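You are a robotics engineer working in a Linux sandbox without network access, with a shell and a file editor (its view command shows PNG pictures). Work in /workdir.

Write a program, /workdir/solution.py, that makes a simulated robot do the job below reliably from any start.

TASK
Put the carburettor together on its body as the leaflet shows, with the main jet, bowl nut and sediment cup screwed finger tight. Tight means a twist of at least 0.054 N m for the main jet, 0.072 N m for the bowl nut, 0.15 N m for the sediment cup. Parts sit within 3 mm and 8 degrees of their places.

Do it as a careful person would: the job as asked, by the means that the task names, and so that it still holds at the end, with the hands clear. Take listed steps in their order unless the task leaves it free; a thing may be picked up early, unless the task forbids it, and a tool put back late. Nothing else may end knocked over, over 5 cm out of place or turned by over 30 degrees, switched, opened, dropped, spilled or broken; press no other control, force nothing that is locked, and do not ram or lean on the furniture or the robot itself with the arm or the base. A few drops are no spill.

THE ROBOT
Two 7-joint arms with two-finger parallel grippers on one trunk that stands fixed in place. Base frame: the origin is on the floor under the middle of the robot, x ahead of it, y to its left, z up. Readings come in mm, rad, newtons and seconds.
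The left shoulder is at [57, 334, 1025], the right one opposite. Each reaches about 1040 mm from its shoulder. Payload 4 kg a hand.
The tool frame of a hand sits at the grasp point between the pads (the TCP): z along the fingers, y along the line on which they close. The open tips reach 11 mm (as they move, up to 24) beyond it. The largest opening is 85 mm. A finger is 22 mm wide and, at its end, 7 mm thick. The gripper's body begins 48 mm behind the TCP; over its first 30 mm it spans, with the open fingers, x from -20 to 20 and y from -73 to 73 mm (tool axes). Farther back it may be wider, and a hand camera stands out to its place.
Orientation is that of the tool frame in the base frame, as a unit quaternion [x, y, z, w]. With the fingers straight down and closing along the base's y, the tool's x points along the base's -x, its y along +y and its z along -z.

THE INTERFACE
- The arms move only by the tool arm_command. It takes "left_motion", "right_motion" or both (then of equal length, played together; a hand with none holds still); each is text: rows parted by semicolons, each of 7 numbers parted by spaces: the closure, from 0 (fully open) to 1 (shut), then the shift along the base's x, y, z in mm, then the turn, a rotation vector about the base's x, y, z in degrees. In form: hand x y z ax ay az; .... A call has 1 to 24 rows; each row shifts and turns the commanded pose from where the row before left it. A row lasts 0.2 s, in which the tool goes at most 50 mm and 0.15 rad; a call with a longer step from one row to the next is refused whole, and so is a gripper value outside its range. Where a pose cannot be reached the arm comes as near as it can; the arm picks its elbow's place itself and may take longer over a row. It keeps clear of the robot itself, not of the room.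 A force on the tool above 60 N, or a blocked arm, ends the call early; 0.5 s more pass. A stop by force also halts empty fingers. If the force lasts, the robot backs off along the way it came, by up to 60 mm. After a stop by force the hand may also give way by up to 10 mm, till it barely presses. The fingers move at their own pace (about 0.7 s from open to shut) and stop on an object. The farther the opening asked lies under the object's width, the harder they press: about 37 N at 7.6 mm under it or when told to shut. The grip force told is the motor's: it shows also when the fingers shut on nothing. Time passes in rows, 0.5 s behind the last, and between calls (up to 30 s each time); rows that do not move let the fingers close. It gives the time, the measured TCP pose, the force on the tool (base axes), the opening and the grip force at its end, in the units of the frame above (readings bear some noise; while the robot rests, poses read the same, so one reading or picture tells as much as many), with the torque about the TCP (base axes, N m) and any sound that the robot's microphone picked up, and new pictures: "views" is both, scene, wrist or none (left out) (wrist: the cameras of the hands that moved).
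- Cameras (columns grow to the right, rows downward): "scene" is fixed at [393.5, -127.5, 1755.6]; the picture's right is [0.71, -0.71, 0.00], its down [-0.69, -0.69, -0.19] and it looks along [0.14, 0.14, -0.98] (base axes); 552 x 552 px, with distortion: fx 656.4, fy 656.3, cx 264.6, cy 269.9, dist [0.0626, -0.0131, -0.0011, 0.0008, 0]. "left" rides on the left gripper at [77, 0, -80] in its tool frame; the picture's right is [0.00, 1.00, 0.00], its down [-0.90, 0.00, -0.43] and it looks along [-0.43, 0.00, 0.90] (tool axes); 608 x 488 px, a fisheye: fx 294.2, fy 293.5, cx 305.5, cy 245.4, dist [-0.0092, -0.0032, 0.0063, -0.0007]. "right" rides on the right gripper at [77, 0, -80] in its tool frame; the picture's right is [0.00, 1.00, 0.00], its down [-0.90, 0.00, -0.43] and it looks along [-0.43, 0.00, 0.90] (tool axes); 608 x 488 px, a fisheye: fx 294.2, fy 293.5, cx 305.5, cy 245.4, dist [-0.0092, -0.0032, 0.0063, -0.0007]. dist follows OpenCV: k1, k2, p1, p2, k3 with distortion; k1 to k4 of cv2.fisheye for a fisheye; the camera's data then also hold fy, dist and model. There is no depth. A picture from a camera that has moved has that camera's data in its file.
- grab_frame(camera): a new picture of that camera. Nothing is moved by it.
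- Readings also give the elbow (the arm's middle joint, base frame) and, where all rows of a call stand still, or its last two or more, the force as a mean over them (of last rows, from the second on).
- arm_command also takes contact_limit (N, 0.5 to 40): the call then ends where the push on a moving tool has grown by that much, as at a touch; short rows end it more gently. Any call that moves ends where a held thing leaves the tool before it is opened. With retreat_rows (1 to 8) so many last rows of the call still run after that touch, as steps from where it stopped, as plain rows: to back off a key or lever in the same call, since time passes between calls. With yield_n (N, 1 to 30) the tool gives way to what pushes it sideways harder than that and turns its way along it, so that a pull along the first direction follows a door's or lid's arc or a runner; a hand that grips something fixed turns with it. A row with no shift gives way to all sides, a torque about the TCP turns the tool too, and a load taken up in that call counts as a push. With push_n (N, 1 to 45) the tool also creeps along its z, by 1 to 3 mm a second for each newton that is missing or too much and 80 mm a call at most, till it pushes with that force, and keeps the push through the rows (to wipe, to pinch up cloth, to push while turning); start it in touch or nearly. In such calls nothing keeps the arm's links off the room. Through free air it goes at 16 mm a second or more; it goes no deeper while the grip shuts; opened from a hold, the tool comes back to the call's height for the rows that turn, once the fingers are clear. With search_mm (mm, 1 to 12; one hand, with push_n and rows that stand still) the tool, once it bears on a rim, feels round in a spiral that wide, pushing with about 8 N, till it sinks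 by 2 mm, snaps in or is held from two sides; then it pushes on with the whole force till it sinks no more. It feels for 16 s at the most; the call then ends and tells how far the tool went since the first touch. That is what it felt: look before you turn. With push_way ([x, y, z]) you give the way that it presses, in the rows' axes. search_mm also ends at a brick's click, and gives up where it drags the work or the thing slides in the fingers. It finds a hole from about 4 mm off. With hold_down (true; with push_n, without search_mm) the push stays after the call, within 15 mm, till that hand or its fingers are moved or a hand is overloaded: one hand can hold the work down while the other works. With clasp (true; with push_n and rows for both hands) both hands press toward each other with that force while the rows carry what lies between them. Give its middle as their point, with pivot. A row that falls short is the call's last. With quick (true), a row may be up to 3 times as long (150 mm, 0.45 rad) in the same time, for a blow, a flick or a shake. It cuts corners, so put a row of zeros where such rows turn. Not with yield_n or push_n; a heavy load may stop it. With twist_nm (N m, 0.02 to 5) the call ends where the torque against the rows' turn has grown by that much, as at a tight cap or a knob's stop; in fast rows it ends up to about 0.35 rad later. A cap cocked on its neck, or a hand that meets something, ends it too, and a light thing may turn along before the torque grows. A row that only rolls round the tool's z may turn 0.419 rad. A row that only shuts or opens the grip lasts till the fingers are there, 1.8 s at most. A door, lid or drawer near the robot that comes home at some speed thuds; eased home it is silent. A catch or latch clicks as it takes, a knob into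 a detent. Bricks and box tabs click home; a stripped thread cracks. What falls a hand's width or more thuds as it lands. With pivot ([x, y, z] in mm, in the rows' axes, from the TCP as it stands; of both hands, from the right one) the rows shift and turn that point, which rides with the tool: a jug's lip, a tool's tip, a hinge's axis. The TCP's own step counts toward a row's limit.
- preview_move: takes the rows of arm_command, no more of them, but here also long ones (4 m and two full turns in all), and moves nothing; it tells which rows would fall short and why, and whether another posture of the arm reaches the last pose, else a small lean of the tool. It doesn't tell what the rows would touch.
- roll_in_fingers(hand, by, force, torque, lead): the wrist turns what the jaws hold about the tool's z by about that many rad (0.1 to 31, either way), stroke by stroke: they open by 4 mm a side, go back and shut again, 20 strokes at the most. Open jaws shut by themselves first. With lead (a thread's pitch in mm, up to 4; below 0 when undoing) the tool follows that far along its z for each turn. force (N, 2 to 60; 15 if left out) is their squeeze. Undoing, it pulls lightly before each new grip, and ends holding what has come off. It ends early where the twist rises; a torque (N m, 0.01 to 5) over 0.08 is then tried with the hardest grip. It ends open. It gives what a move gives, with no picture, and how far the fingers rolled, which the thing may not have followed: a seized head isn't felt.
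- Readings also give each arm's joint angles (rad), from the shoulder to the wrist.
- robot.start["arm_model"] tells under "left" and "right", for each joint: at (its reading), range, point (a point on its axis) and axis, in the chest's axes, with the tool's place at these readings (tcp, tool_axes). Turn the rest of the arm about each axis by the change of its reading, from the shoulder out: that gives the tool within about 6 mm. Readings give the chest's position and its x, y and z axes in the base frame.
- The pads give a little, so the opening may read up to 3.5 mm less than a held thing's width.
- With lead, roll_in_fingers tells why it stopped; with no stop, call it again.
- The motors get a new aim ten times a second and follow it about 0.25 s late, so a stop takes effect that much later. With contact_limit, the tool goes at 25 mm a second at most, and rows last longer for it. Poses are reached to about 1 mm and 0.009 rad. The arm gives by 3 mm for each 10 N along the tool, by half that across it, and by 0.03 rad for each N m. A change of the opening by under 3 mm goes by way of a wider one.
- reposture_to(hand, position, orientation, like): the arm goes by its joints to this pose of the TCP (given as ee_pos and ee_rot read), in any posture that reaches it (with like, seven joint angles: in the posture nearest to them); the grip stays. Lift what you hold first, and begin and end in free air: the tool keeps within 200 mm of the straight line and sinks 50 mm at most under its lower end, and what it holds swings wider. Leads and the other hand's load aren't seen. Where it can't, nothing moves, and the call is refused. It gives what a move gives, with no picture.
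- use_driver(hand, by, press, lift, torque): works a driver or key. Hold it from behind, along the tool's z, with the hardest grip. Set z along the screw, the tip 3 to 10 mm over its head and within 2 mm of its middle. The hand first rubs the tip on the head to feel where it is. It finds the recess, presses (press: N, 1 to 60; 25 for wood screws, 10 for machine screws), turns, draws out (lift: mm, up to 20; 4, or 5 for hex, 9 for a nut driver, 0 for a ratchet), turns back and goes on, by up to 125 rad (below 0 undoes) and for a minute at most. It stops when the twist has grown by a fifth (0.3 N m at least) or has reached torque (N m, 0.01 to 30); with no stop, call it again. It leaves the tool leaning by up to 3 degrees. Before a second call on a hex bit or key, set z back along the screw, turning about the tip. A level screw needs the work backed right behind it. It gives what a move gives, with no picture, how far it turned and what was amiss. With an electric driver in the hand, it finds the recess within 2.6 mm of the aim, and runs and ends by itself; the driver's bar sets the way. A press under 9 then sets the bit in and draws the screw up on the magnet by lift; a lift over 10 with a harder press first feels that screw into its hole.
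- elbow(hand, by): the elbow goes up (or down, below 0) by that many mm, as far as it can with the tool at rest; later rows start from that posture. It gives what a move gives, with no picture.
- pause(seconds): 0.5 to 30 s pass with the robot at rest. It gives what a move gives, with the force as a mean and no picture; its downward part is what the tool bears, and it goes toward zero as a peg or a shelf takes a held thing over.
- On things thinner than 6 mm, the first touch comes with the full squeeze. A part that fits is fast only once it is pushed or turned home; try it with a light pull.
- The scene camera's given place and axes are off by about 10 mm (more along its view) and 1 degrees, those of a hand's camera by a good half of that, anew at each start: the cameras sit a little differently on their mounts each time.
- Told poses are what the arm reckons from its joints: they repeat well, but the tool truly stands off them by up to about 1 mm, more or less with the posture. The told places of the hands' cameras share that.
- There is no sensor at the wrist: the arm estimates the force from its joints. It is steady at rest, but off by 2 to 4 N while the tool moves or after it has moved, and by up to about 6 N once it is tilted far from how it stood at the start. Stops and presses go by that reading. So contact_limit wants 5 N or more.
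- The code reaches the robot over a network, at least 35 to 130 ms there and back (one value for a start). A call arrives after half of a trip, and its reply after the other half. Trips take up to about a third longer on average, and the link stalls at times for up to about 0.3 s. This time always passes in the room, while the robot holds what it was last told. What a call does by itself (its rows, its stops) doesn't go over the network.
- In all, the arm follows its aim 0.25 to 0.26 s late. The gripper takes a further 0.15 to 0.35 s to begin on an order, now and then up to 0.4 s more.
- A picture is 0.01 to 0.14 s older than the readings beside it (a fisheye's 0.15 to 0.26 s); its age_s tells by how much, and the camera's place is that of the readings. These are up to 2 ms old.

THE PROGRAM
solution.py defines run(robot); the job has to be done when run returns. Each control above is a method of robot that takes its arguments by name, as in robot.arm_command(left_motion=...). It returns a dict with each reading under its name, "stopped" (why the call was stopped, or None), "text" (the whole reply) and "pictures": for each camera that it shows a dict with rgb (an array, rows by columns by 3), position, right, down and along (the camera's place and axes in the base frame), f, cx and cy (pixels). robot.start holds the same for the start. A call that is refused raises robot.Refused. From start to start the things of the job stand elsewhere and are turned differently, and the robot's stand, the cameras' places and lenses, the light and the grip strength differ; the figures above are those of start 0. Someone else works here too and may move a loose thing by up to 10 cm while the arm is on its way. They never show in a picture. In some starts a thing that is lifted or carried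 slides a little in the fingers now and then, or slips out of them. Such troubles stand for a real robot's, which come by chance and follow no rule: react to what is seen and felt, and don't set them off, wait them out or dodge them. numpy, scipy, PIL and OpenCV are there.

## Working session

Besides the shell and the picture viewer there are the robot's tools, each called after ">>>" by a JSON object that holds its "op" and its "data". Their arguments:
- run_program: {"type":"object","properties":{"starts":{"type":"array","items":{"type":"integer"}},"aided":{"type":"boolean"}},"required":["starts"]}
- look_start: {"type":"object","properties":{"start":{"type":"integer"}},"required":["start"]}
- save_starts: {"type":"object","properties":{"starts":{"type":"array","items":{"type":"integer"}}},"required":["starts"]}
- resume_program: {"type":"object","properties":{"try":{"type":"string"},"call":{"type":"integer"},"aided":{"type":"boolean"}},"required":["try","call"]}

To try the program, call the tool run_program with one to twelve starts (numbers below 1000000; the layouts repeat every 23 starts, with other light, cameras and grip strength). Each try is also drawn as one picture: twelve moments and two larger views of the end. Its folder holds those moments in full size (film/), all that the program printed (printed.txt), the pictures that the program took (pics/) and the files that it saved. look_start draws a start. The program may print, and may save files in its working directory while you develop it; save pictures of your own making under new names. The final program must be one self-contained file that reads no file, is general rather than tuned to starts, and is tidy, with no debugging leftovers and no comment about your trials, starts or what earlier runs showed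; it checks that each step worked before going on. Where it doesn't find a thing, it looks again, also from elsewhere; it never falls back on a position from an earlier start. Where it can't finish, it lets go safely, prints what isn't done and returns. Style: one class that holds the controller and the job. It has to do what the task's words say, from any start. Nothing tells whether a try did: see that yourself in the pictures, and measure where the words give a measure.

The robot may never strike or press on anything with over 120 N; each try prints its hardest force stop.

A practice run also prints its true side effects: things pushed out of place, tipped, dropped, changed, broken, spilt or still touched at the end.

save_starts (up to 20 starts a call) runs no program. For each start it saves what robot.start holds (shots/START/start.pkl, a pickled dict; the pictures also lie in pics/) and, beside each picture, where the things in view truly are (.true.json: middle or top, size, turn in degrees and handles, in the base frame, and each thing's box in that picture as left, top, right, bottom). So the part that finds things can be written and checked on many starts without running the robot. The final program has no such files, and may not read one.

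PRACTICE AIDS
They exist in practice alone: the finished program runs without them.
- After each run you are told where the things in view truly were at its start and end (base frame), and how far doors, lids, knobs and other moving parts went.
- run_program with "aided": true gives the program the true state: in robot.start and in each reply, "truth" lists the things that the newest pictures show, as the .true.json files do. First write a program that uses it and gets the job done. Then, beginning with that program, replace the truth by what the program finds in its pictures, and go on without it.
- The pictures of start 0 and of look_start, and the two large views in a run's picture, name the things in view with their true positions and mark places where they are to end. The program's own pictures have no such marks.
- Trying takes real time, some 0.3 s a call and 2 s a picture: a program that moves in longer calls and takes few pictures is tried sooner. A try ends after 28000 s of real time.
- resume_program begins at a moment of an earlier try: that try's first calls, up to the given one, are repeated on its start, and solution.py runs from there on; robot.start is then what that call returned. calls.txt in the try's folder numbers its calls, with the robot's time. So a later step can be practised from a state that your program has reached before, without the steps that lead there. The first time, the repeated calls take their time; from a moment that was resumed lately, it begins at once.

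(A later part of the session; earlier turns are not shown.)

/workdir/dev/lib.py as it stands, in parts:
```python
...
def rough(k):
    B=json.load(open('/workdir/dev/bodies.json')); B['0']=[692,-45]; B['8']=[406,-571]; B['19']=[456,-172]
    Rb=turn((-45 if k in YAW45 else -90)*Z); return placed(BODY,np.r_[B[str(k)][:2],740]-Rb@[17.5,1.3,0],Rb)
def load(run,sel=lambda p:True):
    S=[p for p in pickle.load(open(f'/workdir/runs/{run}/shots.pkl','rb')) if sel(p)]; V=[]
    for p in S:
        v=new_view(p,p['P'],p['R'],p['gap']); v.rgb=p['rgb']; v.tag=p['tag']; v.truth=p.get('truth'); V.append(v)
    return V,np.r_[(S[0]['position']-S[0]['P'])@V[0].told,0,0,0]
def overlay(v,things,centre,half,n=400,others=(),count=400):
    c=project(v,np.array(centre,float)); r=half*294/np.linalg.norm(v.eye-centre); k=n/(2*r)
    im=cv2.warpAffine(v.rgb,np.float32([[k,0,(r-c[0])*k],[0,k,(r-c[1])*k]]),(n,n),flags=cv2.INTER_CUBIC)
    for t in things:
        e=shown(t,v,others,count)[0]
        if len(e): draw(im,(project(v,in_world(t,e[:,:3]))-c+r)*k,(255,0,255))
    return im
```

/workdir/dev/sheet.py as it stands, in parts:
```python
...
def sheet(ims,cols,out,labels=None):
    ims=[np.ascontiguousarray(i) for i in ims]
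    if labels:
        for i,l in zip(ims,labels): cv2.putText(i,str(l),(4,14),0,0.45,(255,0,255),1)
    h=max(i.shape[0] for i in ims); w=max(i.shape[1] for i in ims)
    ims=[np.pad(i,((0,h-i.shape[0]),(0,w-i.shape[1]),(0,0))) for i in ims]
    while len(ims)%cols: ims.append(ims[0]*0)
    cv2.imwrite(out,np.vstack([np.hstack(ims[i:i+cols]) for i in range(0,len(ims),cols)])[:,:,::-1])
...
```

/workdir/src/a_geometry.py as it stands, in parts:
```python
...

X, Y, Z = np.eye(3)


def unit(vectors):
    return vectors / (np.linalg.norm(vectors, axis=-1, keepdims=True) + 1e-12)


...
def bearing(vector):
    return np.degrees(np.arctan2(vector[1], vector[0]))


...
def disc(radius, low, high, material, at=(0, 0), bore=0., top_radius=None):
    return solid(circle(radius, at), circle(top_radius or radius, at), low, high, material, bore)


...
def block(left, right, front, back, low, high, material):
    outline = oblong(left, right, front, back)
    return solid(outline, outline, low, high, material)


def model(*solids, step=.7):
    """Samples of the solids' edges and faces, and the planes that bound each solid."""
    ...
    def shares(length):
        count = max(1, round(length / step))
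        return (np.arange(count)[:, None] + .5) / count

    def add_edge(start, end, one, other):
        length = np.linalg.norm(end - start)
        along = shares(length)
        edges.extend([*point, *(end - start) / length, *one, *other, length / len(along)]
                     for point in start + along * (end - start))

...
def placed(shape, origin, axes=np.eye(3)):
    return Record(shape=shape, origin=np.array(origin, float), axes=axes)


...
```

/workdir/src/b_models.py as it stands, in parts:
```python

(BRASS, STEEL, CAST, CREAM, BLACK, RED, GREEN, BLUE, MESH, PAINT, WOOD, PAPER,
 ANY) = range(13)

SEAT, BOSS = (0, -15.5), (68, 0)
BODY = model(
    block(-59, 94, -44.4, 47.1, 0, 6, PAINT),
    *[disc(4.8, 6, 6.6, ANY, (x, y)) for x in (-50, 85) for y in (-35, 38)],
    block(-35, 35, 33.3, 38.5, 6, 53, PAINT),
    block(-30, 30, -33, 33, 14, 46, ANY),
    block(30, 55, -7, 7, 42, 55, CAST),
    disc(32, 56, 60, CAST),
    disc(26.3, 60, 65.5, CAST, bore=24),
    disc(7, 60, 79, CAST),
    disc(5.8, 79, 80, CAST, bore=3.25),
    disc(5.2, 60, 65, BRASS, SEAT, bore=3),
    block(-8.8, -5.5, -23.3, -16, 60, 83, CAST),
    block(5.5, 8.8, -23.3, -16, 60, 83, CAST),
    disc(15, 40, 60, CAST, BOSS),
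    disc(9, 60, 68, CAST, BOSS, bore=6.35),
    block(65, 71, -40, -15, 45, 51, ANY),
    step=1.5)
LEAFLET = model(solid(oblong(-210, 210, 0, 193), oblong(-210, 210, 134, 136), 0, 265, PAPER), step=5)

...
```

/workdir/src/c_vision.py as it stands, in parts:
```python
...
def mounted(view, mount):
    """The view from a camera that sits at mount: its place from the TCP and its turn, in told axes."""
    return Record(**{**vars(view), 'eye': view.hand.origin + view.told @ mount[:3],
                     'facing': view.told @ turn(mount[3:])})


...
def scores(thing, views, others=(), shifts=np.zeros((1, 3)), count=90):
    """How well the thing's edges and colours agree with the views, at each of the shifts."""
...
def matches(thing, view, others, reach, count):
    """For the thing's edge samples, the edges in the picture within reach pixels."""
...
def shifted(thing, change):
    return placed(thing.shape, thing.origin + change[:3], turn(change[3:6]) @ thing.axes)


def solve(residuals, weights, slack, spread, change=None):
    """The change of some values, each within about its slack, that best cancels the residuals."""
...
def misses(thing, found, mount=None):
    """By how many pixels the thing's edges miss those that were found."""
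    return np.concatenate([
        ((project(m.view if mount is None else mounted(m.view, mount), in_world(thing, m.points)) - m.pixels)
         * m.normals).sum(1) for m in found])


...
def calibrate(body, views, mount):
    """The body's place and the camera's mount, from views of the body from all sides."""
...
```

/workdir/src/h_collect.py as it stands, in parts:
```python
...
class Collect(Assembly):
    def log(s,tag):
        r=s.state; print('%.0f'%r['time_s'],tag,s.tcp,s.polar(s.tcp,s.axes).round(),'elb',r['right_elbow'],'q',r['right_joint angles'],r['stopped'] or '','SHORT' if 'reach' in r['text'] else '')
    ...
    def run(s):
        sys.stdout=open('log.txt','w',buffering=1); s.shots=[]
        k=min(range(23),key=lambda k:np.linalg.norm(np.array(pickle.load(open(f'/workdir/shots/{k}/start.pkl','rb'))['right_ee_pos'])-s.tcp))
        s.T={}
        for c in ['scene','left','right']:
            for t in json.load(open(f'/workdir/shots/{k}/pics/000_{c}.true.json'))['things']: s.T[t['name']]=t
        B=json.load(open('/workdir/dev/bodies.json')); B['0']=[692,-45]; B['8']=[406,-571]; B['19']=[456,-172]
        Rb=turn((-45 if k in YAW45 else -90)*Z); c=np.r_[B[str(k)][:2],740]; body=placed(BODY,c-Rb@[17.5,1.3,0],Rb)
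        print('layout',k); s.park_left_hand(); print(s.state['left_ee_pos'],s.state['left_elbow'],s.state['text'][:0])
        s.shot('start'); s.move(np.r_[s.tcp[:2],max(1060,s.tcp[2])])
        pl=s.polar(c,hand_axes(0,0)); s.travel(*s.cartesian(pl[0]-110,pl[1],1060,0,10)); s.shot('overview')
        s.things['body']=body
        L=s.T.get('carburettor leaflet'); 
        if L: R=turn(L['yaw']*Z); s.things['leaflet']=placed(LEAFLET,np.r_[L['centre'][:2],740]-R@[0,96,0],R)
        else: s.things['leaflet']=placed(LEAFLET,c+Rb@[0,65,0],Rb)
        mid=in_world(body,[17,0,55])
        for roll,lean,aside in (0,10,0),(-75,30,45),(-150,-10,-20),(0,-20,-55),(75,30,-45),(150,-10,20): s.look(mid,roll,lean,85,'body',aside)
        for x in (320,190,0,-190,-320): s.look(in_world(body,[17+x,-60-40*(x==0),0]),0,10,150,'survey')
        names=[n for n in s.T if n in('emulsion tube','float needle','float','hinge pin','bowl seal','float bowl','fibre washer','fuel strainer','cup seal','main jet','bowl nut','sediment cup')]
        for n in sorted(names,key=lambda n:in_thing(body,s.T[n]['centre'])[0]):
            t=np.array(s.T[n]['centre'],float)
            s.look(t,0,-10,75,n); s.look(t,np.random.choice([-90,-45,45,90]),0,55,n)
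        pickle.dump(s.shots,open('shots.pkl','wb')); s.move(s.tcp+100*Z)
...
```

>>> {"op": "run_program", "data": {"starts": [0,9,11,15,16,20], "aided": true}}

```text
start 0: the program ran to its end; ended at 166 s after 114 calls; force stops 0; side effects: none; picture: runs/028_start0/film.png
truly, at the start (base frame, mm): emulsion tube middle [422.0, 52.0, 750.0], turned -122.0 degrees; float needle middle [626.0, 99.0, 750.0], turned 8.0 degrees; float middle [588.0, 326.0, 748.0], turned 97.0 degrees; hinge pin middle [555.0, -14.0, 755.0], turned -43.0 degrees; bowl seal middle [727.0, -135.0, 759.0], turned -6.0 degrees; float bowl middle [642.0, -67.0, 755.0], turned 49.0 degrees; fibre washer middle [470.0, 152.0, 761.0], turned -45.0 degrees; fuel strainer middle [609.0, 23.0, 746.0], turned -43.0 degrees; cup seal middle [527.0, 96.0, 761.0], turned -45.0 degrees; main jet middle [554.0, -69.0, 754.0], turned -46.0 degrees; bowl nut middle [537.0, 186.0, 745.0], turned 21.0 degrees; sediment cup middle [846.0, -128.0, 756.0], turned 52.0 degrees; jet board middle [466.0, 119.0, 750.0], turned -45.0 degrees; notched rest middle [555.0, -14.0, 747.0], turned -43.0 degrees; carburettor leaflet middle [826.0, 163.0, 873.0], turned -44.0 degrees
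truly, at the end (base frame, mm): emulsion tube middle [422.0, 52.0, 750.0], turned -122.0 degrees; float needle middle [626.0, 99.0, 750.0], turned 8.0 degrees; float middle [588.0, 326.0, 748.0], turned 97.0 degrees; hinge pin middle [555.0, -14.0, 755.0], turned -43.0 degrees; bowl seal middle [727.0, -135.0, 759.0], turned -6.0 degrees; float bowl middle [618.0, -132.0, 755.0], turned 48.0 degrees; fibre washer middle [470.0, 152.0, 761.0], turned -45.0 degrees; fuel strainer middle [609.0, 23.0, 746.0], turned -43.0 degrees; cup seal middle [527.0, 96.0, 761.0], turned -45.0 degrees; main jet middle [554.0, -69.0, 754.0], turned -46.0 degrees; bowl nut middle [537.0, 186.0, 745.0], turned 21.0 degrees; sediment cup middle [846.0, -128.0, 756.0], turned 52.0 degrees; seal board middle [727.0, -135.0, 749.0], turned -6.0 degrees; carburettor leaflet middle [826.0, 163.0, 873.0], turned -44.0 degrees; notched rest middle [555.0, -14.0, 747.0], turned -43.0 degrees

start 9: the program ran to its end; ended at 159 s after 114 calls; force stops 0; side effects: none; picture: runs/028_start9/film.png
truly, at the start (base frame, mm): emulsion tube middle [522.0, -84.0, 749.0], turned -129.0 degrees; float needle middle [530.0, -324.0, 743.0], turned 6.0 degrees; float middle [416.0, -415.0, 748.0], turned -88.0 degrees; hinge pin middle [372.0, -285.0, 755.0], turned -108.0 degrees; bowl seal middle [541.0, -639.0, 759.0], turned -84.0 degrees; float bowl middle [571.0, -778.0, 755.0], turned -69.0 degrees; fibre washer middle [514.0, -156.0, 761.0], turned -84.0 degrees; fuel strainer middle [342.0, -407.0, 751.0], turned 60.0 degrees; cup seal middle [522.0, -236.0, 761.0], turned -84.0 degrees; main jet middle [423.0, -303.0, 754.0], turned -50.0 degrees; bowl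 nut middle [398.0, -488.0, 745.0], turned 153.0 degrees; sediment cup middle [427.0, -576.0, 756.0], turned -155.0 degrees; seal board middle [541.0, -639.0, 749.0], turned -84.0 degrees; jet board middle [490.0, -179.0, 750.0], turned -84.0 degrees; carburettor leaflet middle [677.0, -341.0, 873.0], turned -90.0 degrees; notched rest middle [372.0, -285.0, 747.0], turned -108.0 degrees
truly, at the end (base frame, mm): emulsion tube middle [522.0, -84.0, 749.0], turned -129.0 degrees; float needle middle [530.0, -324.0, 743.0], turned 6.0 degrees; float middle [416.0, -415.0, 748.0], turned -88.0 degrees; hinge pin middle [372.0, -285.0, 755.0], turned -108.0 degrees; bowl seal middle [541.0, -639.0, 759.0], turned -84.0 degrees; float bowl middle [571.0, -778.0, 755.0], turned -69.0 degrees; fibre washer middle [514.0, -156.0, 761.0], turned -84.0 degrees; fuel strainer middle [342.0, -407.0, 751.0], turned 60.0 degrees; cup seal middle [522.0, -236.0, 761.0], turned -84.0 degrees; main jet middle [423.0, -303.0, 754.0], turned -50.0 degrees; bowl nut middle [398.0, -488.0, 745.0], turned 153.0 degrees; sediment cup middle [427.0, -576.0, 756.0], turned -155.0 degrees; seal board middle [541.0, -639.0, 749.0], turned -84.0 degrees
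truly, parts that move: door lever turns from 0 (shut) to 40 (open) degrees: -0 at the start, -0 to -0 on the way, -0 at the end

start 11: the program ran to its end; ended at 180 s after 117 calls; force stops 0; side effects: none; picture: runs/028_start11/film.png
truly, at the start (base frame, mm): emulsion tube middle [334.0, -376.0, 743.0], turned -166.0 degrees; float needle middle [469.0, -263.0, 750.0], turned -2.0 degrees; float middle [243.0, -289.0, 748.0], turned 140.0 degrees; hinge pin middle [321.0, -444.0, 755.0], turned -104.0 degrees; bowl seal middle [379.0, -690.0, 759.0], turned -72.0 degrees; float bowl middle [255.0, -535.0, 755.0], turned -82.0 degrees; fibre washer middle [394.0, -252.0, 761.0], turned -89.0 degrees; fuel strainer middle [461.0, -320.0, 751.0], turned 100.0 degrees; cup seal middle [395.0, -332.0, 761.0], turned -89.0 degrees; main jet middle [316.0, -496.0, 754.0], turned 37.0 degrees; bowl nut middle [466.0, -195.0, 745.0], turned 102.0 degrees; sediment cup middle [419.0, -596.0, 756.0], turned 38.0 degrees; door lever middle [616.0, 212.0, 1021.0], turned to -0.0 degrees (shut 0.0, open 40.0); seal board middle [379.0, -690.0, 749.0], turned -72.0 degrees; carburettor leaflet middle [599.0, -423.0, 873.0], turned -90.0 degrees; jet board middle [369.0, -273.0, 750.0], turned -89.0 degrees
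truly, at the end (base frame, mm): emulsion tube middle [334.0, -376.0, 743.0], turned -166.0 degrees; float needle middle [469.0, -263.0, 750.0], turned -2.0 degrees; float middle [243.0, -289.0, 748.0], turned 140.0 degrees; hinge pin middle [321.0, -444.0, 755.0], turned -104.0 degrees; bowl seal middle [379.0, -690.0, 759.0], turned -72.0 degrees; float bowl middle [255.0, -535.0, 755.0], turned -82.0 degrees; fibre washer middle [394.0, -252.0, 761.0], turned -89.0 degrees; fuel strainer middle [445.0, -295.0, 751.0], turned 100.0 degrees; cup seal middle [395.0, -332.0, 761.0], turned -89.0 degrees; main jet middle [316.0, -496.0, 754.0], turned 37.0 degrees; bowl nut middle [466.0, -195.0, 745.0], turned 102.0 degrees; sediment cup middle [419.0, -596.0, 756.0], turned 38.0 degrees; seal board middle [379.0, -690.0, 749.0], turned -72.0 degrees; notched rest middle [320.0, -444.0, 747.0], turned -104.0 degrees; carburettor leaflet middle [599.0, -423.0, 873.0], turned -90.0 degrees; door middle [616.0, 500.0, 999.0], turned to 0.0 degrees (shut 0.0, open 100.0)
truly, parts that move: door lever turns from 0 (shut) to 40 (open) degrees: -0 at the start, -0 to -0 on the way, -0 at the end; door turns from 0 (shut) to 100 (open) degrees: 0 at the start, 0 to 0 on the way, 0 at the end

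start 15: the program ran to its end; ended at 158 s after 115 calls; force stops 0; side effects: none; picture: runs/028_start15/film.png
truly, at the start (base frame, mm): emulsion tube middle [341.0, 5.0, 750.0], turned 178.0 degrees; float needle middle [403.0, -235.0, 750.0], turned 27.0 degrees; float middle [550.0, 188.0, 748.0], turned -171.0 degrees; hinge pin middle [320.0, -35.0, 755.0], turned -113.0 degrees; bowl seal middle [321.0, -228.0, 759.0], turned -105.0 degrees; float bowl middle [574.0, -438.0, 755.0], turned -168.0 degrees; fibre washer middle [461.0, 100.0, 761.0], turned -92.0 degrees; fuel strainer middle [385.0, -76.0, 751.0], turned 87.0 degrees; cup seal middle [458.0, 20.0, 761.0], turned -92.0 degrees; main jet middle [462.0, -18.0, 746.0], turned -147.0 degrees; bowl nut middle [349.0, 167.0, 745.0], turned 102.0 degrees; sediment cup middle [346.0, -97.0, 756.0], turned -87.0 degrees; carburettor leaflet middle [621.0, -141.0, 873.0], turned -87.0 degrees; jet board middle [434.0, 81.0, 750.0], turned -92.0 degrees; seal board middle [321.0, -228.0, 749.0], turned -105.0 degrees; notched rest middle [319.0, -35.0, 747.0], turned -113.0 degrees
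truly, at the end (base frame, mm): emulsion tube middle [341.0, 5.0, 750.0], turned 178.0 degrees; float needle middle [403.0, -235.0, 750.0], turned 27.0 degrees; float middle [550.0, 188.0, 748.0], turned -171.0 degrees; hinge pin middle [320.0, -35.0, 755.0], turned -113.0 degrees; bowl seal middle [321.0, -228.0, 759.0], turned -105.0 degrees; float bowl middle [574.0, -438.0, 755.0], turned -168.0 degrees; fibre washer middle [461.0, 100.0, 761.0], turned -92.0 degrees; fuel strainer middle [385.0, -76.0, 751.0], turned 87.0 degrees; cup seal middle [458.0, 20.0, 761.0], turned -92.0 degrees; main jet middle [462.0, -18.0, 746.0], turned -147.0 degrees; bowl nut middle [349.0, 167.0, 745.0], turned 102.0 degrees; sediment cup middle [346.0, -97.0, 756.0], turned -87.0 degrees; carburettor leaflet middle [621.0, -141.0, 873.0], turned -87.0 degrees; seal board middle [321.0, -228.0, 749.0], turned -105.0 degrees

start 16: the program ran to its end; ended at 156 s after 114 calls; force stops 0; side effects: none; picture: runs/028_start16/film.png
truly, at the start (base frame, mm): emulsion tube middle [340.0, -436.0, 750.0], turned -72.0 degrees; float needle middle [484.0, -218.0, 750.0], turned -63.0 degrees; float middle [302.0, -278.0, 748.0], turned 2.0 degrees; hinge pin middle [318.0, -377.0, 755.0], turned -67.0 degrees; bowl seal middle [343.0, -641.0, 759.0], turned -78.0 degrees; float bowl middle [298.0, -503.0, 755.0], turned 134.0 degrees; fibre washer middle [426.0, -235.0, 761.0], turned -90.0 degrees; fuel strainer middle [376.0, -138.0, 751.0], turned 50.0 degrees; cup seal middle [426.0, -315.0, 761.0], turned -90.0 degrees; main jet middle [499.0, -330.0, 754.0], turned 18.0 degrees; bowl nut middle [519.0, -548.0, 747.0], turned -97.0 degrees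; sediment cup middle [517.0, -664.0, 756.0], turned -82.0 degrees; door lever middle [666.0, 212.0, 1021.0], turned to -0.0 degrees (shut 0.0, open 40.0); notched rest middle [318.0, -378.0, 747.0], turned -67.0 degrees; seal board middle [343.0, -641.0, 749.0], turned -78.0 degrees; carburettor leaflet middle [644.0, -470.0, 873.0], turned -90.0 degrees
truly, at the end (base frame, mm): emulsion tube middle [340.0, -436.0, 750.0], turned -72.0 degrees; float needle middle [484.0, -218.0, 750.0], turned -63.0 degrees; float middle [302.0, -278.0, 748.0], turned 2.0 degrees; hinge pin middle [318.0, -377.0, 755.0], turned -67.0 degrees; bowl seal middle [343.0, -641.0, 759.0], turned -78.0 degrees; float bowl middle [298.0, -503.0, 755.0], turned 134.0 degrees; fibre washer middle [426.0, -235.0, 761.0], turned -90.0 degrees; fuel strainer middle [376.0, -138.0, 751.0], turned 50.0 degrees; cup seal middle [426.0, -315.0, 761.0], turned -90.0 degrees; main jet middle [499.0, -330.0, 754.0], turned 18.0 degrees; bowl nut middle [519.0, -548.0, 747.0], turned -97.0 degrees; sediment cup middle [517.0, -664.0, 756.0], turned -82.0 degrees; seal board middle [343.0, -641.0, 749.0], turned -78.0 degrees; carburettor leaflet middle [644.0, -470.0, 873.0], turned -90.0 degrees; notched rest middle [318.0, -378.0, 747.0], turned -67.0 degrees
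truly, parts that move: door lever turns from 0 (shut) to 40 (open) degrees: -0 at the start, -0 to -0 on the way, -0 at the end

start 20: the program ran to its end; ended at 159 s after 116 calls; force stops 0; side effects: none; picture: runs/028_start20/film.png
truly, at the start (base frame, mm): emulsion tube middle [395.0, -193.0, 750.0], turned -90.0 degrees; float needle middle [236.0, -340.0, 750.0], turned -84.0 degrees; float middle [265.0, -170.0, 748.0], turned 148.0 degrees; hinge pin middle [308.0, -440.0, 755.0], turned -78.0 degrees; bowl seal middle [288.0, -737.0, 759.0], turned -104.0 degrees; float bowl middle [416.0, -670.0, 755.0], turned 144.0 degrees; fibre washer middle [367.0, -291.0, 761.0], turned -92.0 degrees; fuel strainer middle [273.0, -605.0, 751.0], turned 69.0 degrees; cup seal middle [365.0, -371.0, 761.0], turned -92.0 degrees; main jet middle [269.0, -510.0, 754.0], turned 117.0 degrees; bowl nut middle [356.0, -232.0, 757.0], turned 140.0 degrees; sediment cup middle [375.0, -822.0, 756.0], turned 82.0 degrees; carburettor leaflet middle [587.0, -633.0, 873.0], turned -90.0 degrees; door lever middle [616.0, 162.0, 1021.0], turned to -0.0 degrees (shut 0.0, open 40.0); notched rest middle [308.0, -440.0, 747.0], turned -78.0 degrees; seal board middle [288.0, -737.0, 749.0], turned -104.0 degrees
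truly, at the end (base frame, mm): emulsion tube middle [395.0, -193.0, 750.0], turned -90.0 degrees; float needle middle [236.0, -340.0, 750.0], turned -84.0 degrees; float middle [265.0, -170.0, 748.0], turned 148.0 degrees; hinge pin middle [308.0, -440.0, 755.0], turned -78.0 degrees; bowl seal middle [288.0, -737.0, 759.0], turned -104.0 degrees; float bowl middle [416.0, -670.0, 755.0], turned 144.0 degrees; fibre washer middle [367.0, -291.0, 761.0], turned -92.0 degrees; fuel strainer middle [273.0, -605.0, 751.0], turned 69.0 degrees; cup seal middle [365.0, -371.0, 761.0], turned -92.0 degrees; main jet middle [269.0, -510.0, 754.0], turned 117.0 degrees; bowl nut middle [356.0, -232.0, 757.0], turned 140.0 degrees; sediment cup middle [375.0, -822.0, 756.0], turned 82.0 degrees; seal board middle [288.0, -737.0, 749.0], turned -104.0 degrees; carburettor leaflet middle [587.0, -633.0, 873.0], turned -90.0 degrees; door middle [616.0, 450.0, 999.0], turned to 0.0 degrees (shut 0.0, open 100.0); notched rest middle [308.0, -440.0, 747.0], turned -78.0 degrees
truly, parts that move: door lever turns from 0 (shut) to 40 (open) degrees: -0 at the start, -0 to -0 on the way, -0 at the end; door turns from 0 (shut) to 100 (open) degrees: 0 at the start, 0 to 0 on the way, 0 at the end
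```

```bash
cd /workdir; grep -h -E "TROUBLE|MISS|SHORT" runs/028_*/log.txt | cut -c1-190 | head -20; python - <<'E'
import re,glob,numpy as np
for f in sorted(glob.glob('/workdir/runs/028_*/log.txt')):
    Q=np.array([eval(m) for m in re.findall(r'q (\[.*?\])',open(f).read())]); print(f[-16:-8],Q.min(0).round(1),Q.max(0).round(1))
E
cat > dev/t2.py <<'E'
from lib import *
D={}
for run in sorted(glob.glob('/workdir/runs/028_*')):
    run=os.path.basename(run); k=int(run.split('start')[1])
    V,m=load(run,lambda p:p['tag'] in('body','survey')); b,m2=calibrate(rough(k),V[:6],m)
    print(run,b.origin,'%.2f'%bearing(b.axes[:,0]),m2-m,np.array([scores(b,[mounted(v,m2)],count=300)[0,0] for v in V]))
    b3,m3=calibrate(b,V,m2); print('   ',b3.origin-b.origin,'%.2f'%bearing(b3.axes[:,0]),m3-m2)
E
python dev/t2.py
```

```text
MISS 29.867206096319066
MISS 29.66817563044771
8_start0 [-0.1  0.3 -0.7  0.2 -0.5  0.8 -2.4] [1.1 1.4 0.6 1.6 0.5 1.7 2.5]
_start11 [-1.2 -0.1 -0.5  1.3 -0.7  0.3 -2.3] [0.6 0.8 0.7 2.4 0.4 1.5 2.2]
_start15 [-0.3  0.1 -0.8  0.4 -0.4  0.4 -2.2] [1.2 1.3 0.4 2.3 0.5 1.5 2.5]
_start16 [-1.2 -0.  -0.6  1.  -0.6  0.4 -2.6] [0.9 1.  0.8 2.4 0.6 1.5 2. ]
_start20 [-1.3 -0.1 -0.4  0.9 -0.5  0.3 -2.4] [0.8 1.  0.7 2.4 0.4 1.4 2.1]
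8_start9 [-1.   0.1 -0.6  0.7 -0.7  0.4 -2.4] [0.7 1.1 0.8 2.3 0.6 1.5 2.1]
028_start0 [673.94 -30.33 763.12] -38.05 [  5.23   1.73 -26.61  -0.11   2.72  -4.26] [-0.01 -0.04 -0.01 -0.   -0.02  0.02  0.06 -0.02 -0.   -0.02  0.07]
    [ 1.6  10.42 19.04] -37.38 [ 10.89   1.43 -15.91  -0.51  -0.91  -0.77]
028_start11 [ 405.15 -455.46  739.69] -90.03 [1.07 7.59 8.06 0.57 0.25 0.21] [0.35 0.37 0.37 0.32 0.35 0.34 0.   0.33 0.35 0.31 0.34]
    [ 0.03  0.04 -0.1 ] -90.15 [ 0.31 -0.32 -0.16 -0.11 -0.1   0.09]
028_start15 [ 454.99 -104.75  739.48] -90.19 [ 0.5  -5.06 -1.28  0.19 -0.27  0.18] [0.36 0.36 0.32 0.33 0.35 0.34 0.27 0.31 0.39 0.34 0.  ]
    [-0.08 -0.06  0.02] -90.04 [ 0.15  0.05 -0.47  0.   -0.05 -0.16]
028_start16 [ 455.   -455.13  739.71] -89.93 [-2.87 -5.43 -8.37  0.08  0.18 -0.49] [0.38 0.39 0.37 0.32 0.36 0.35 0.   0.31 0.38 0.31 0.26]
    [ 0.    0.08 -0.05] -90.01 [ 1.08 -0.23 -0.17 -0.06 -0.31  0.09]
028_start20 [ 404.86 -504.32  740.03] -89.95 [-5.44  3.31 -3.62  0.19  0.83 -0.06] [0.34 0.38 0.36 0.29 0.36 0.35 0.   0.32 0.35 0.31 0.23]
    [-0.01  0.05 -0.03] -90.00 [ 0.41 -0.49 -0.24 -0.16 -0.11  0.06]
028_start9 [ 505.08 -405.38  739.51] -89.92 [-0.92 -2.17 -7.12  0.29 -0.48 -0.08] [0.37 0.39 0.36 0.31 0.38 0.35 0.31 0.29 0.37 0.31 0.26]
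    [ 0.01  0.06 -0.13] -90.03 [ 0.99 -0.26 -0.08 -0.08 -0.29  0.12]
```

```bash
cd /workdir; sed -i "s/B\['0'\]=\[692,-45\]/B['0']=[692,26]/" dev/lib.py; sed -i "s/B\['0'\]=\[692,-45\]/B['0']=[692,26]/" src/h_collect.py; cat > dev/dims.py <<'E'
from lib import *
runs=[os.path.basename(r) for r in sorted(glob.glob('/workdir/runs/02[78]_*'))]
CEN=[(0,0),SEAT,BOSS]+[(x,y) for x in(-50,85) for y in(-35,38)]
def groups(e):
    keys=[];B=[]
    for p in e:
        n=p[6:9] if abs(p[8])<.9 else p[9:12]; n=unit(n*[1,1,0]); t=p[3:6]
        if abs(t[2])>.5: keys.append(None);B.append(n); continue
        if max(abs(t[0]),abs(t[1]))>.99999:
            a=int(abs(t[0])>.5); cs=[c for c in CEN if abs(p[1-a]-c[1-a])<1e-3 and np.hypot(*(p[:2]-c))<33]
            if not cs: keys.append(('xy'[a],round(p[a],1),round(p[2],1))); B.append(np.eye(3)[a]); continue
        c=min(CEN,key=lambda c:abs(unit(p[:2]-c)@t[:2])+np.hypot(*(p[:2]-c))/200); r=np.hypot(*(p[:2]-c))
        keys.append((str(c),round(r/.9975*10)/10 if r<8 else round(r/.9975*2)/2,round(p[2],1))); B.append(np.r_[unit(p[:2]-c),0])
    return keys,np.array(B)
K,B=groups(BODY.edges); idx={tuple(p[:3].round(4)):i for i,p in enumerate(BODY.edges)}
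names=sorted({k for k in K if k},key=str); G=np.array([names.index(k) if k else -1 for k in K]); ng=len(names)
H=np.zeros((2*ng+10*len(runs),)*2); g=np.zeros(len(H)); W=np.zeros(ng); N=np.zeros(ng); R2=np.zeros(ng); cal=[]
for j,run in enumerate(runs):
    k=int(run.split('start')[1]); V,m=load(run,lambda p:p['tag'] in('body','survey'))
    b,m=calibrate(rough(k),V[:6],m); b,m=calibrate(b,V,m); cal.append((b,m))
    for v in V:
        for f in matches(b,mounted(v,m),(),2,2500):
            I=np.array([idx[tuple(p.round(4))] for p in f.points]); r=misses(b,[f]); J=np.zeros((len(r),len(H)))
            for a,c in enumerate([0,1,2,5,6,7,8,9,10,11]):
                x=np.zeros(12); x[c]=1e-3; J[:,2*ng+10*j+a]=(misses(shifted(b,x),[f],m+x[6:])-r)*1e3
            for a,d in enumerate((B[I],Z)):
                f2=Record(**{**vars(f),'points':f.points+1e-3*d}); J[np.arange(len(r)),2*G[I].clip(0)+a]=(misses(b,[f2])-r)*1e3
            w=f.weights/(1+(r/.8)**2)*(G[I]>=0); H+=(J.T*w)@J; g+=J.T@(w*r)
            np.add.at(W,G[I],f.weights*(G[I]>=0)); np.add.at(N,G[I],G[I]>=0); np.add.at(R2,G[I],f.weights*np.minimum(abs(r),1.5)*(G[I]>=0))
P=np.r_[np.tile([4,12.],ng),np.zeros(10*len(runs))]+1e-3
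x=-np.linalg.solve(H+np.diag(P),g)
for i,n in enumerate(names):
    if N[i]>250: print(n,'n %d w %.2f |r| %.2f  d %.2f dz %.2f'%(N[i],W[i]/N[i],R2[i]/W[i],x[2*i],x[2*i+1]))
for j,run in enumerate(runs): print(run,cal[j][0].origin,'%.2f'%bearing(cal[j][0].axes[:,0]),x[2*ng+10*j:][:10])
E
python dev/dims.py
```

```text
('(-50, -35)', 4.8, np.float64(6.0)) n 706 w 0.33 |r| 0.54  d -0.30 dz 0.07
('(-50, -35)', 4.8, np.float64(6.6)) n 1517 w 0.36 |r| 0.37  d -0.08 dz 0.29
('(-50, 38)', 4.8, np.float64(6.0)) n 601 w 0.32 |r| 0.50  d -0.29 dz 0.09
('(-50, 38)', 4.8, np.float64(6.6)) n 1322 w 0.34 |r| 0.37  d -0.08 dz 0.15
('(0, -15.5)', 3.0, np.float64(65.0)) n 840 w 0.28 |r| 0.41  d 0.02 dz -0.01
('(0, -15.5)', 5.2, np.float64(60.0)) n 562 w 0.23 |r| 0.66  d -0.01 dz 0.23
('(0, -15.5)', 5.2, np.float64(65.0)) n 1378 w 0.27 |r| 0.48  d 0.00 dz -0.01
('(0, 0)', 24.0, np.float64(60.0)) n 3990 w 0.40 |r| 0.61  d 0.03 dz 0.41
('(0, 0)', 24.0, np.float64(65.5)) n 7215 w 0.43 |r| 0.46  d 0.07 dz 0.30
('(0, 0)', 26.5, np.float64(60.0)) n 3515 w 0.44 |r| 0.62  d 0.20 dz 0.66
('(0, 0)', 26.5, np.float64(65.5)) n 8195 w 0.37 |r| 0.64  d 0.02 dz 0.01
('(0, 0)', 3.2, np.float64(80.0)) n 1169 w 0.34 |r| 0.31  d -0.01 dz 0.09
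('(0, 0)', 32.0, np.float64(56.0)) n 4020 w 0.44 |r| 0.74  d -0.23 dz -1.22
('(0, 0)', 32.0, np.float64(60.0)) n 10025 w 0.43 |r| 0.38  d 0.07 dz 0.00
('(0, 0)', 5.8, np.float64(79.0)) n 1014 w 0.39 |r| 0.92  d 0.07 dz -0.38
('(0, 0)', 5.8, np.float64(80.0)) n 2087 w 0.36 |r| 0.79  d 0.24 dz 0.19
('(0, 0)', 7.0, np.float64(60.0)) n 1170 w 0.27 |r| 1.11  d -0.04 dz -0.48
('(0, 0)', 7.0, np.float64(79.0)) n 2507 w 0.36 |r| 0.54  d -0.10 dz 0.16
('(68, 0)', 15.0, np.float64(40.0)) n 1597 w 0.18 |r| 0.96  d -0.36 dz 0.30
('(68, 0)', 15.0, np.float64(60.0)) n 4885 w 0.40 |r| 0.42  d -0.04 dz -0.06
('(68, 0)', 6.3, np.float64(60.0)) n 1243 w 0.18 |r| 0.68  d 0.12 dz 0.26
('(68, 0)', 6.3, np.float64(68.0)) n 2299 w 0.46 |r| 0.32  d 0.00 dz 0.04
('(68, 0)', 9.0, np.float64(60.0)) n 1525 w 0.40 |r| 0.62  d 0.22 dz 0.27
('(68, 0)', 9.0, np.float64(68.0)) n 3257 w 0.43 |r| 0.65  d -0.01 dz -0.06
('(85, -35)', 4.8, np.float64(6.0)) n 717 w 0.37 |r| 0.50  d -0.18 dz 0.30
('(85, -35)', 4.8, np.float64(6.6)) n 1545 w 0.38 |r| 0.37  d -0.02 dz 0.32
('(85, 38)', 4.8, np.float64(6.0)) n 750 w 0.38 |r| 0.49  d -0.21 dz 0.18
('(85, 38)', 4.8, np.float64(6.6)) n 1589 w 0.39 |r| 0.37  d -0.05 dz 0.31
('x', np.float64(-30.0), np.float64(14.0)) n 1315 w 0.10 |r| 0.97  d -0.01 dz -0.17
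('x', np.float64(-30.0), np.float64(46.0)) n 2104 w 0.13 |r| 0.78  d -0.09 dz -0.08
('x', np.float64(-31.9), np.float64(60.0)) n 336 w 0.51 |r| 0.31  d -0.05 dz 0.03
('x', np.float64(-35.0), np.float64(53.0)) n 309 w 0.15 |r| 0.75  d 0.13 dz 0.09
('x', np.float64(-5.5), np.float64(83.0)) n 429 w 0.10 |r| 0.73  d 0.06 dz -0.11
('x', np.float64(-59.0), np.float64(0.0)) n 1468 w 0.53 |r| 0.55  d 0.05 dz -0.36
('x', np.float64(-59.0), np.float64(6.0)) n 4763 w 0.50 |r| 0.57  d -0.34 dz -0.01
('x', np.float64(-8.8), np.float64(83.0)) n 414 w 0.10 |r| 0.86  d -0.19 dz -0.01
('x', np.float64(30.0), np.float64(14.0)) n 1233 w 0.07 |r| 0.90  d -0.12 dz -0.13
('x', np.float64(30.0), np.float64(46.0)) n 2197 w 0.07 |r| 0.97  d -0.05 dz -0.20
('x', np.float64(31.9), np.float64(60.0)) n 344 w 0.35 |r| 0.49  d -0.13 dz -0.10
('x', np.float64(35.0), np.float64(53.0)) n 314 w 0.15 |r| 0.87  d -0.31 dz -0.13
('x', np.float64(5.5), np.float64(83.0)) n 422 w 0.11 |r| 0.66  d -0.08 dz -0.04
('x', np.float64(65.0), np.float64(45.0)) n 1052 w 0.29 |r| 0.85  d 0.16 dz 0.68
('x', np.float64(65.0), np.float64(51.0)) n 1462 w 0.27 |r| 0.87  d -0.12 dz 0.02
('x', np.float64(71.0), np.float64(45.0)) n 381 w 0.23 |r| 0.93  d -0.32 dz 0.28
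('x', np.float64(71.0), np.float64(51.0)) n 1442 w 0.25 |r| 0.77  d -0.20 dz -0.39
('x', np.float64(8.8), np.float64(60.0)) n 259 w 0.11 |r| 0.59  d -0.03 dz 0.10
('x', np.float64(8.8), np.float64(83.0)) n 416 w 0.08 |r| 0.79  d 0.11 dz -0.02
('x', np.float64(94.0), np.float64(0.0)) n 1535 w 0.54 |r| 0.46  d -0.08 dz -0.28
('x', np.float64(94.0), np.float64(6.0)) n 4660 w 0.47 |r| 0.62  d 0.29 dz -0.60
('y', np.float64(-16.0), np.float64(83.0)) n 355 w 0.23 |r| 0.46  d 0.03 dz -0.17
('y', np.float64(-23.3), np.float64(83.0)) n 358 w 0.27 |r| 1.11  d 0.22 dz 0.12
('y', np.float64(-31.9), np.float64(60.0)) n 289 w 0.42 |r| 0.39  d -0.08 dz -0.08
('y', np.float64(-33.0), np.float64(14.0)) n 1461 w 0.36 |r| 0.95  d 0.48 dz 0.04
('y', np.float64(-33.0), np.float64(46.0)) n 2616 w 0.29 |r| 0.75  d -0.12 dz 0.66
('y', np.float64(-40.0), np.float64(51.0)) n 329 w 0.10 |r| 0.88  d -0.07 dz -0.04
('y', np.float64(-44.4), np.float64(0.0)) n 3368 w 0.47 |r| 0.56  d 0.30 dz -0.64
('y', np.float64(-44.4), np.float64(6.0)) n 7237 w 0.45 |r| 0.40  d -0.13 dz -0.44
('y', np.float64(-7.0), np.float64(42.0)) n 594 w 0.56 |r| 0.65  d -0.30 dz -0.16
('y', np.float64(-7.0), np.float64(55.0)) n 1319 w 0.44 |r| 1.01  d -0.01 dz -0.59
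('y', np.float64(31.9), np.float64(60.0)) n 320 w 0.48 |r| 0.34  d 0.09 dz -0.02
('y', np.float64(33.0), np.float64(46.0)) n 1461 w 0.29 |r| 0.81  d 0.21 dz 0.37
('y', np.float64(33.3), np.float64(53.0)) n 3351 w 0.36 |r| 0.64  d 0.05 dz -0.78
('y', np.float64(33.3), np.float64(6.0)) n 423 w 0.16 |r| 0.51  d 0.19 dz 0.02
('y', np.float64(38.5), np.float64(53.0)) n 4055 w 0.43 |r| 0.52  d 0.07 dz -0.21
('y', np.float64(38.5), np.float64(6.0)) n 1015 w 0.47 |r| 0.72  d 0.45 dz 1.03
('y', np.float64(47.1), np.float64(0.0)) n 1638 w 0.42 |r| 0.71  d 0.05 dz -0.32
('y', np.float64(47.1), np.float64(6.0)) n 6168 w 0.45 |r| 0.58  d 0.12 dz 0.41
('y', np.float64(7.0), np.float64(42.0)) n 504 w 0.28 |r| 1.05  d 0.54 dz -0.10
('y', np.float64(7.0), np.float64(55.0)) n 1304 w 0.38 |r| 0.84  d -0.26 dz -0.29
027_start1 [714.43 -71.19 740.07] -45.08 [ 0.04 -0.02 -0.03  0.02  0.08  0.16 -0.05  0.05 -0.02 -0.01]
027_start8 [ 405.64 -555.5   741.2 ] -89.89 [-0.02 -0.02 -0.03  0.02  0.1   0.2  -0.1   0.07 -0.03  0.  ]
028_start0 [678.83  35.65 739.09] -45.01 [ 0.05  0.02  0.05  0.01 -0.05  0.02 -0.11  0.01  0.01  0.  ]
028_start11 [ 405.18 -455.42  739.59] -90.15 [-0.02 -0.02 -0.01  0.03  0.09  0.07 -0.09  0.02 -0.03 -0.01]
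028_start15 [ 454.91 -104.82  739.5 ] -90.04 [-0.   -0.02  0.04  0.02 -0.06  0.1  -0.13  0.03  0.02  0.01]
028_start16 [ 455.   -455.05  739.65] -90.01 [ 0.01 -0.04 -0.04  0.    0.04  0.11 -0.05  0.04 -0.01  0.01]
028_start20 [ 404.86 -504.27  739.99] -90.00 [-0.03 -0.02 -0.02  0.02  0.06  0.07 -0.07  0.02 -0.02 -0.  ]
028_start9 [ 505.1  -405.32  739.38] -90.03 [-0.   -0.04  0.03  0.01  0.03  0.14 -0.1   0.04 -0.    0.01]
```

```bash
cd /workdir; python - <<'E'
s=open('src/b_models.py').read()
a=s.index('BODY = model('); b=s.index('LEAFLET =')
s=s[:a]+'''BODY = model(
    block(-59.3, 94.3, -44.3, 47.3, 0, 6, PAINT),
    *[disc(4.6, 6, 7, STEEL, (x, y)) for x in (-50, 85) for y in (-35, 38)],
    block(-35, 35, 33.4, 38.6, 6, 52.5, PAINT),
    block(-29, 29, -33, 33, 12, 47, ANY),
    block(30, 55, -7, 7, 41, 54, ANY),
    disc(32, 54.3, 60, CAST),
    disc(26.4, 60, 66, CAST, bore=24),
    disc(6.9, 60, 79, CAST),
    disc(6.9, 79, 80, CAST, bore=3.25, top_radius=6),
    disc(5.2, 60, 65, BRASS, SEAT, bore=3),
    block(-8.8, -5.5, -23.1, -16, 60, 83, CAST),
    block(5.5, 8.8, -23.1, -16, 60, 83, CAST),
    disc(14.9, 41, 60, CAST, BOSS),
    disc(9, 60, 68, CAST, BOSS, bore=6.35),
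    block(65, 71, -35, -15, 45, 51, ANY),
    step=1.5)
'''+s[b:]
open('src/b_models.py','w').write(s)
s=open('src/a_geometry.py').read()
s=s.replace('''    def add_edge(start, end, one, other):
        length = np.linalg.norm(end - start)
        along = shares(length)
        edges.extend([*point, *(end - start) / length, *one, *other, length / len(along)]''','''    def add_edge(start, end, one, other):
        length = np.linalg.norm(end - start)
        along = shares(length)
        weight = length / len(along) * (piece.material != ANY)
        edges.extend([*point, *(end - start) / length, *one, *other, weight]''')
s=s.replace("X, Y, Z = np.eye(3)\n","X, Y, Z = np.eye(3)\n# Materials. ANY is for solids that only stand for the room something takes.\nBRASS, STEEL, CAST, CREAM, BLACK, RED, GREEN, BLUE, MESH, PAINT, WOOD, PAPER, ANY = range(13)\n")
open('src/a_geometry.py','w').write(s)
s=open('src/b_models.py').read()
s=s.replace('''(BRASS, STEEL, CAST, CREAM, BLACK, RED, GREEN, BLUE, MESH, PAINT, WOOD, PAPER,
 ANY) = range(13)

''','')
open('src/b_models.py','w').write(s)
E
cat >> dev/lib.py <<'E'
def calib(run):
    f=f'/workdir/runs/{run}/cal.pkl'; k=int(run.split('start')[1])%23
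    if not os.path.exists(f):
        V,m=load(run,lambda p:p['tag'] in('body','survey')); b,m=calibrate(rough(k),V[:6],m); b,m=calibrate(b,V,m)
        pickle.dump((b.origin,b.axes,m),open(f,'wb'))
    o,a,m=pickle.load(open(f,'rb')); return placed(BODY,o,a),m
def get(run,sel=lambda p:True):
    b,m=calib(run); return [mounted(v,m) for v in load(run,sel)[0]],b
def tru(v,name=None):
    for t in v.truth or []:
        if t['name']==(name or v.tag): return t
RUNS=[os.path.basename(r) for r in sorted(glob.glob('/workdir/runs/02[789]_*'))]
E
cat > dev/t2.py <<'E'
from lib import *
ims=[];lab=[]
for r,n in (('028_start11','emulsion tube'),('028_start9','emulsion tube'),('028_start9','float needle'),('028_start0','fuel strainer'),('028_start15','main jet'),('028_start16','bowl nut'),('028_start20','bowl nut'),('027_start8','main jet'),('028_start20','float needle')):
    V,b=get(r,lambda p:p['tag']==n); t=tru(V[0]) or tru(V[1]); print(r,t)
    for v in V: ims.append(overlay(v,[],np.array(t['centre']),25,260)); lab.append(r[4:]+n)
sheet(ims,6,'v/a.png',lab)
E
python dev/t2.py
```

```text
028_start11 {'name': 'emulsion tube', 'centre': [334.0, -376.0, 743.0], 'size': [6.0, 6.0, 20.0], 'yaw': -166.0, 'tilt': 90, 'foot_top_z': [739.0, 747.0]}
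028_start9 {'name': 'emulsion tube', 'centre': [522.0, -84.0, 749.0], 'size': [6.0, 6.0, 20.0], 'yaw': -129.0, 'tilt': 39, 'foot_top_z': [739.0, 760.0]}
028_start9 {'name': 'float needle', 'centre': [530.0, -324.0, 743.0], 'size': [6.0, 6.0, 20.0], 'yaw': 6.0, 'tilt': 90, 'foot_top_z': [739.0, 746.0]}
028_start0 {'name': 'fuel strainer', 'centre': [609.0, 23.0, 746.0], 'size': [12.0, 12.0, 22.0], 'yaw': -43.0, 'tilt': 90, 'foot_top_z': [738.0, 754.0]}
028_start15 {'name': 'main jet', 'centre': [462.0, -18.0, 746.0], 'size': [12.0, 14.0, 28.0], 'yaw': -147.0, 'tilt': 107, 'foot_top_z': [733.0, 758.0]}
028_start16 {'name': 'bowl nut', 'centre': [519.0, -548.0, 747.0], 'size': [14.0, 16.0, 11.0], 'yaw': -97.0, 'tilt': 90, 'foot_top_z': [740.0, 754.0]}
028_start20 {'name': 'bowl nut', 'centre': [356.0, -232.0, 757.0], 'size': [14.0, 16.0, 11.0], 'yaw': 140.0, 'tilt': 0, 'foot_top_z': [752.0, 763.0]}
027_start8 {'name': 'main jet', 'centre': [362.0, -531.0, 760.0], 'size': [12.0, 14.0, 28.0], 'yaw': 67.0, 'tilt': 0, 'foot_top_z': [746.0, 774.0]}
028_start20 {'name': 'float needle', 'centre': [236.0, -340.0, 750.0], 'size': [6.0, 6.0, 20.0], 'yaw': -84.0, 'tilt': 0, 'foot_top_z': [740.0, 760.0]}
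```

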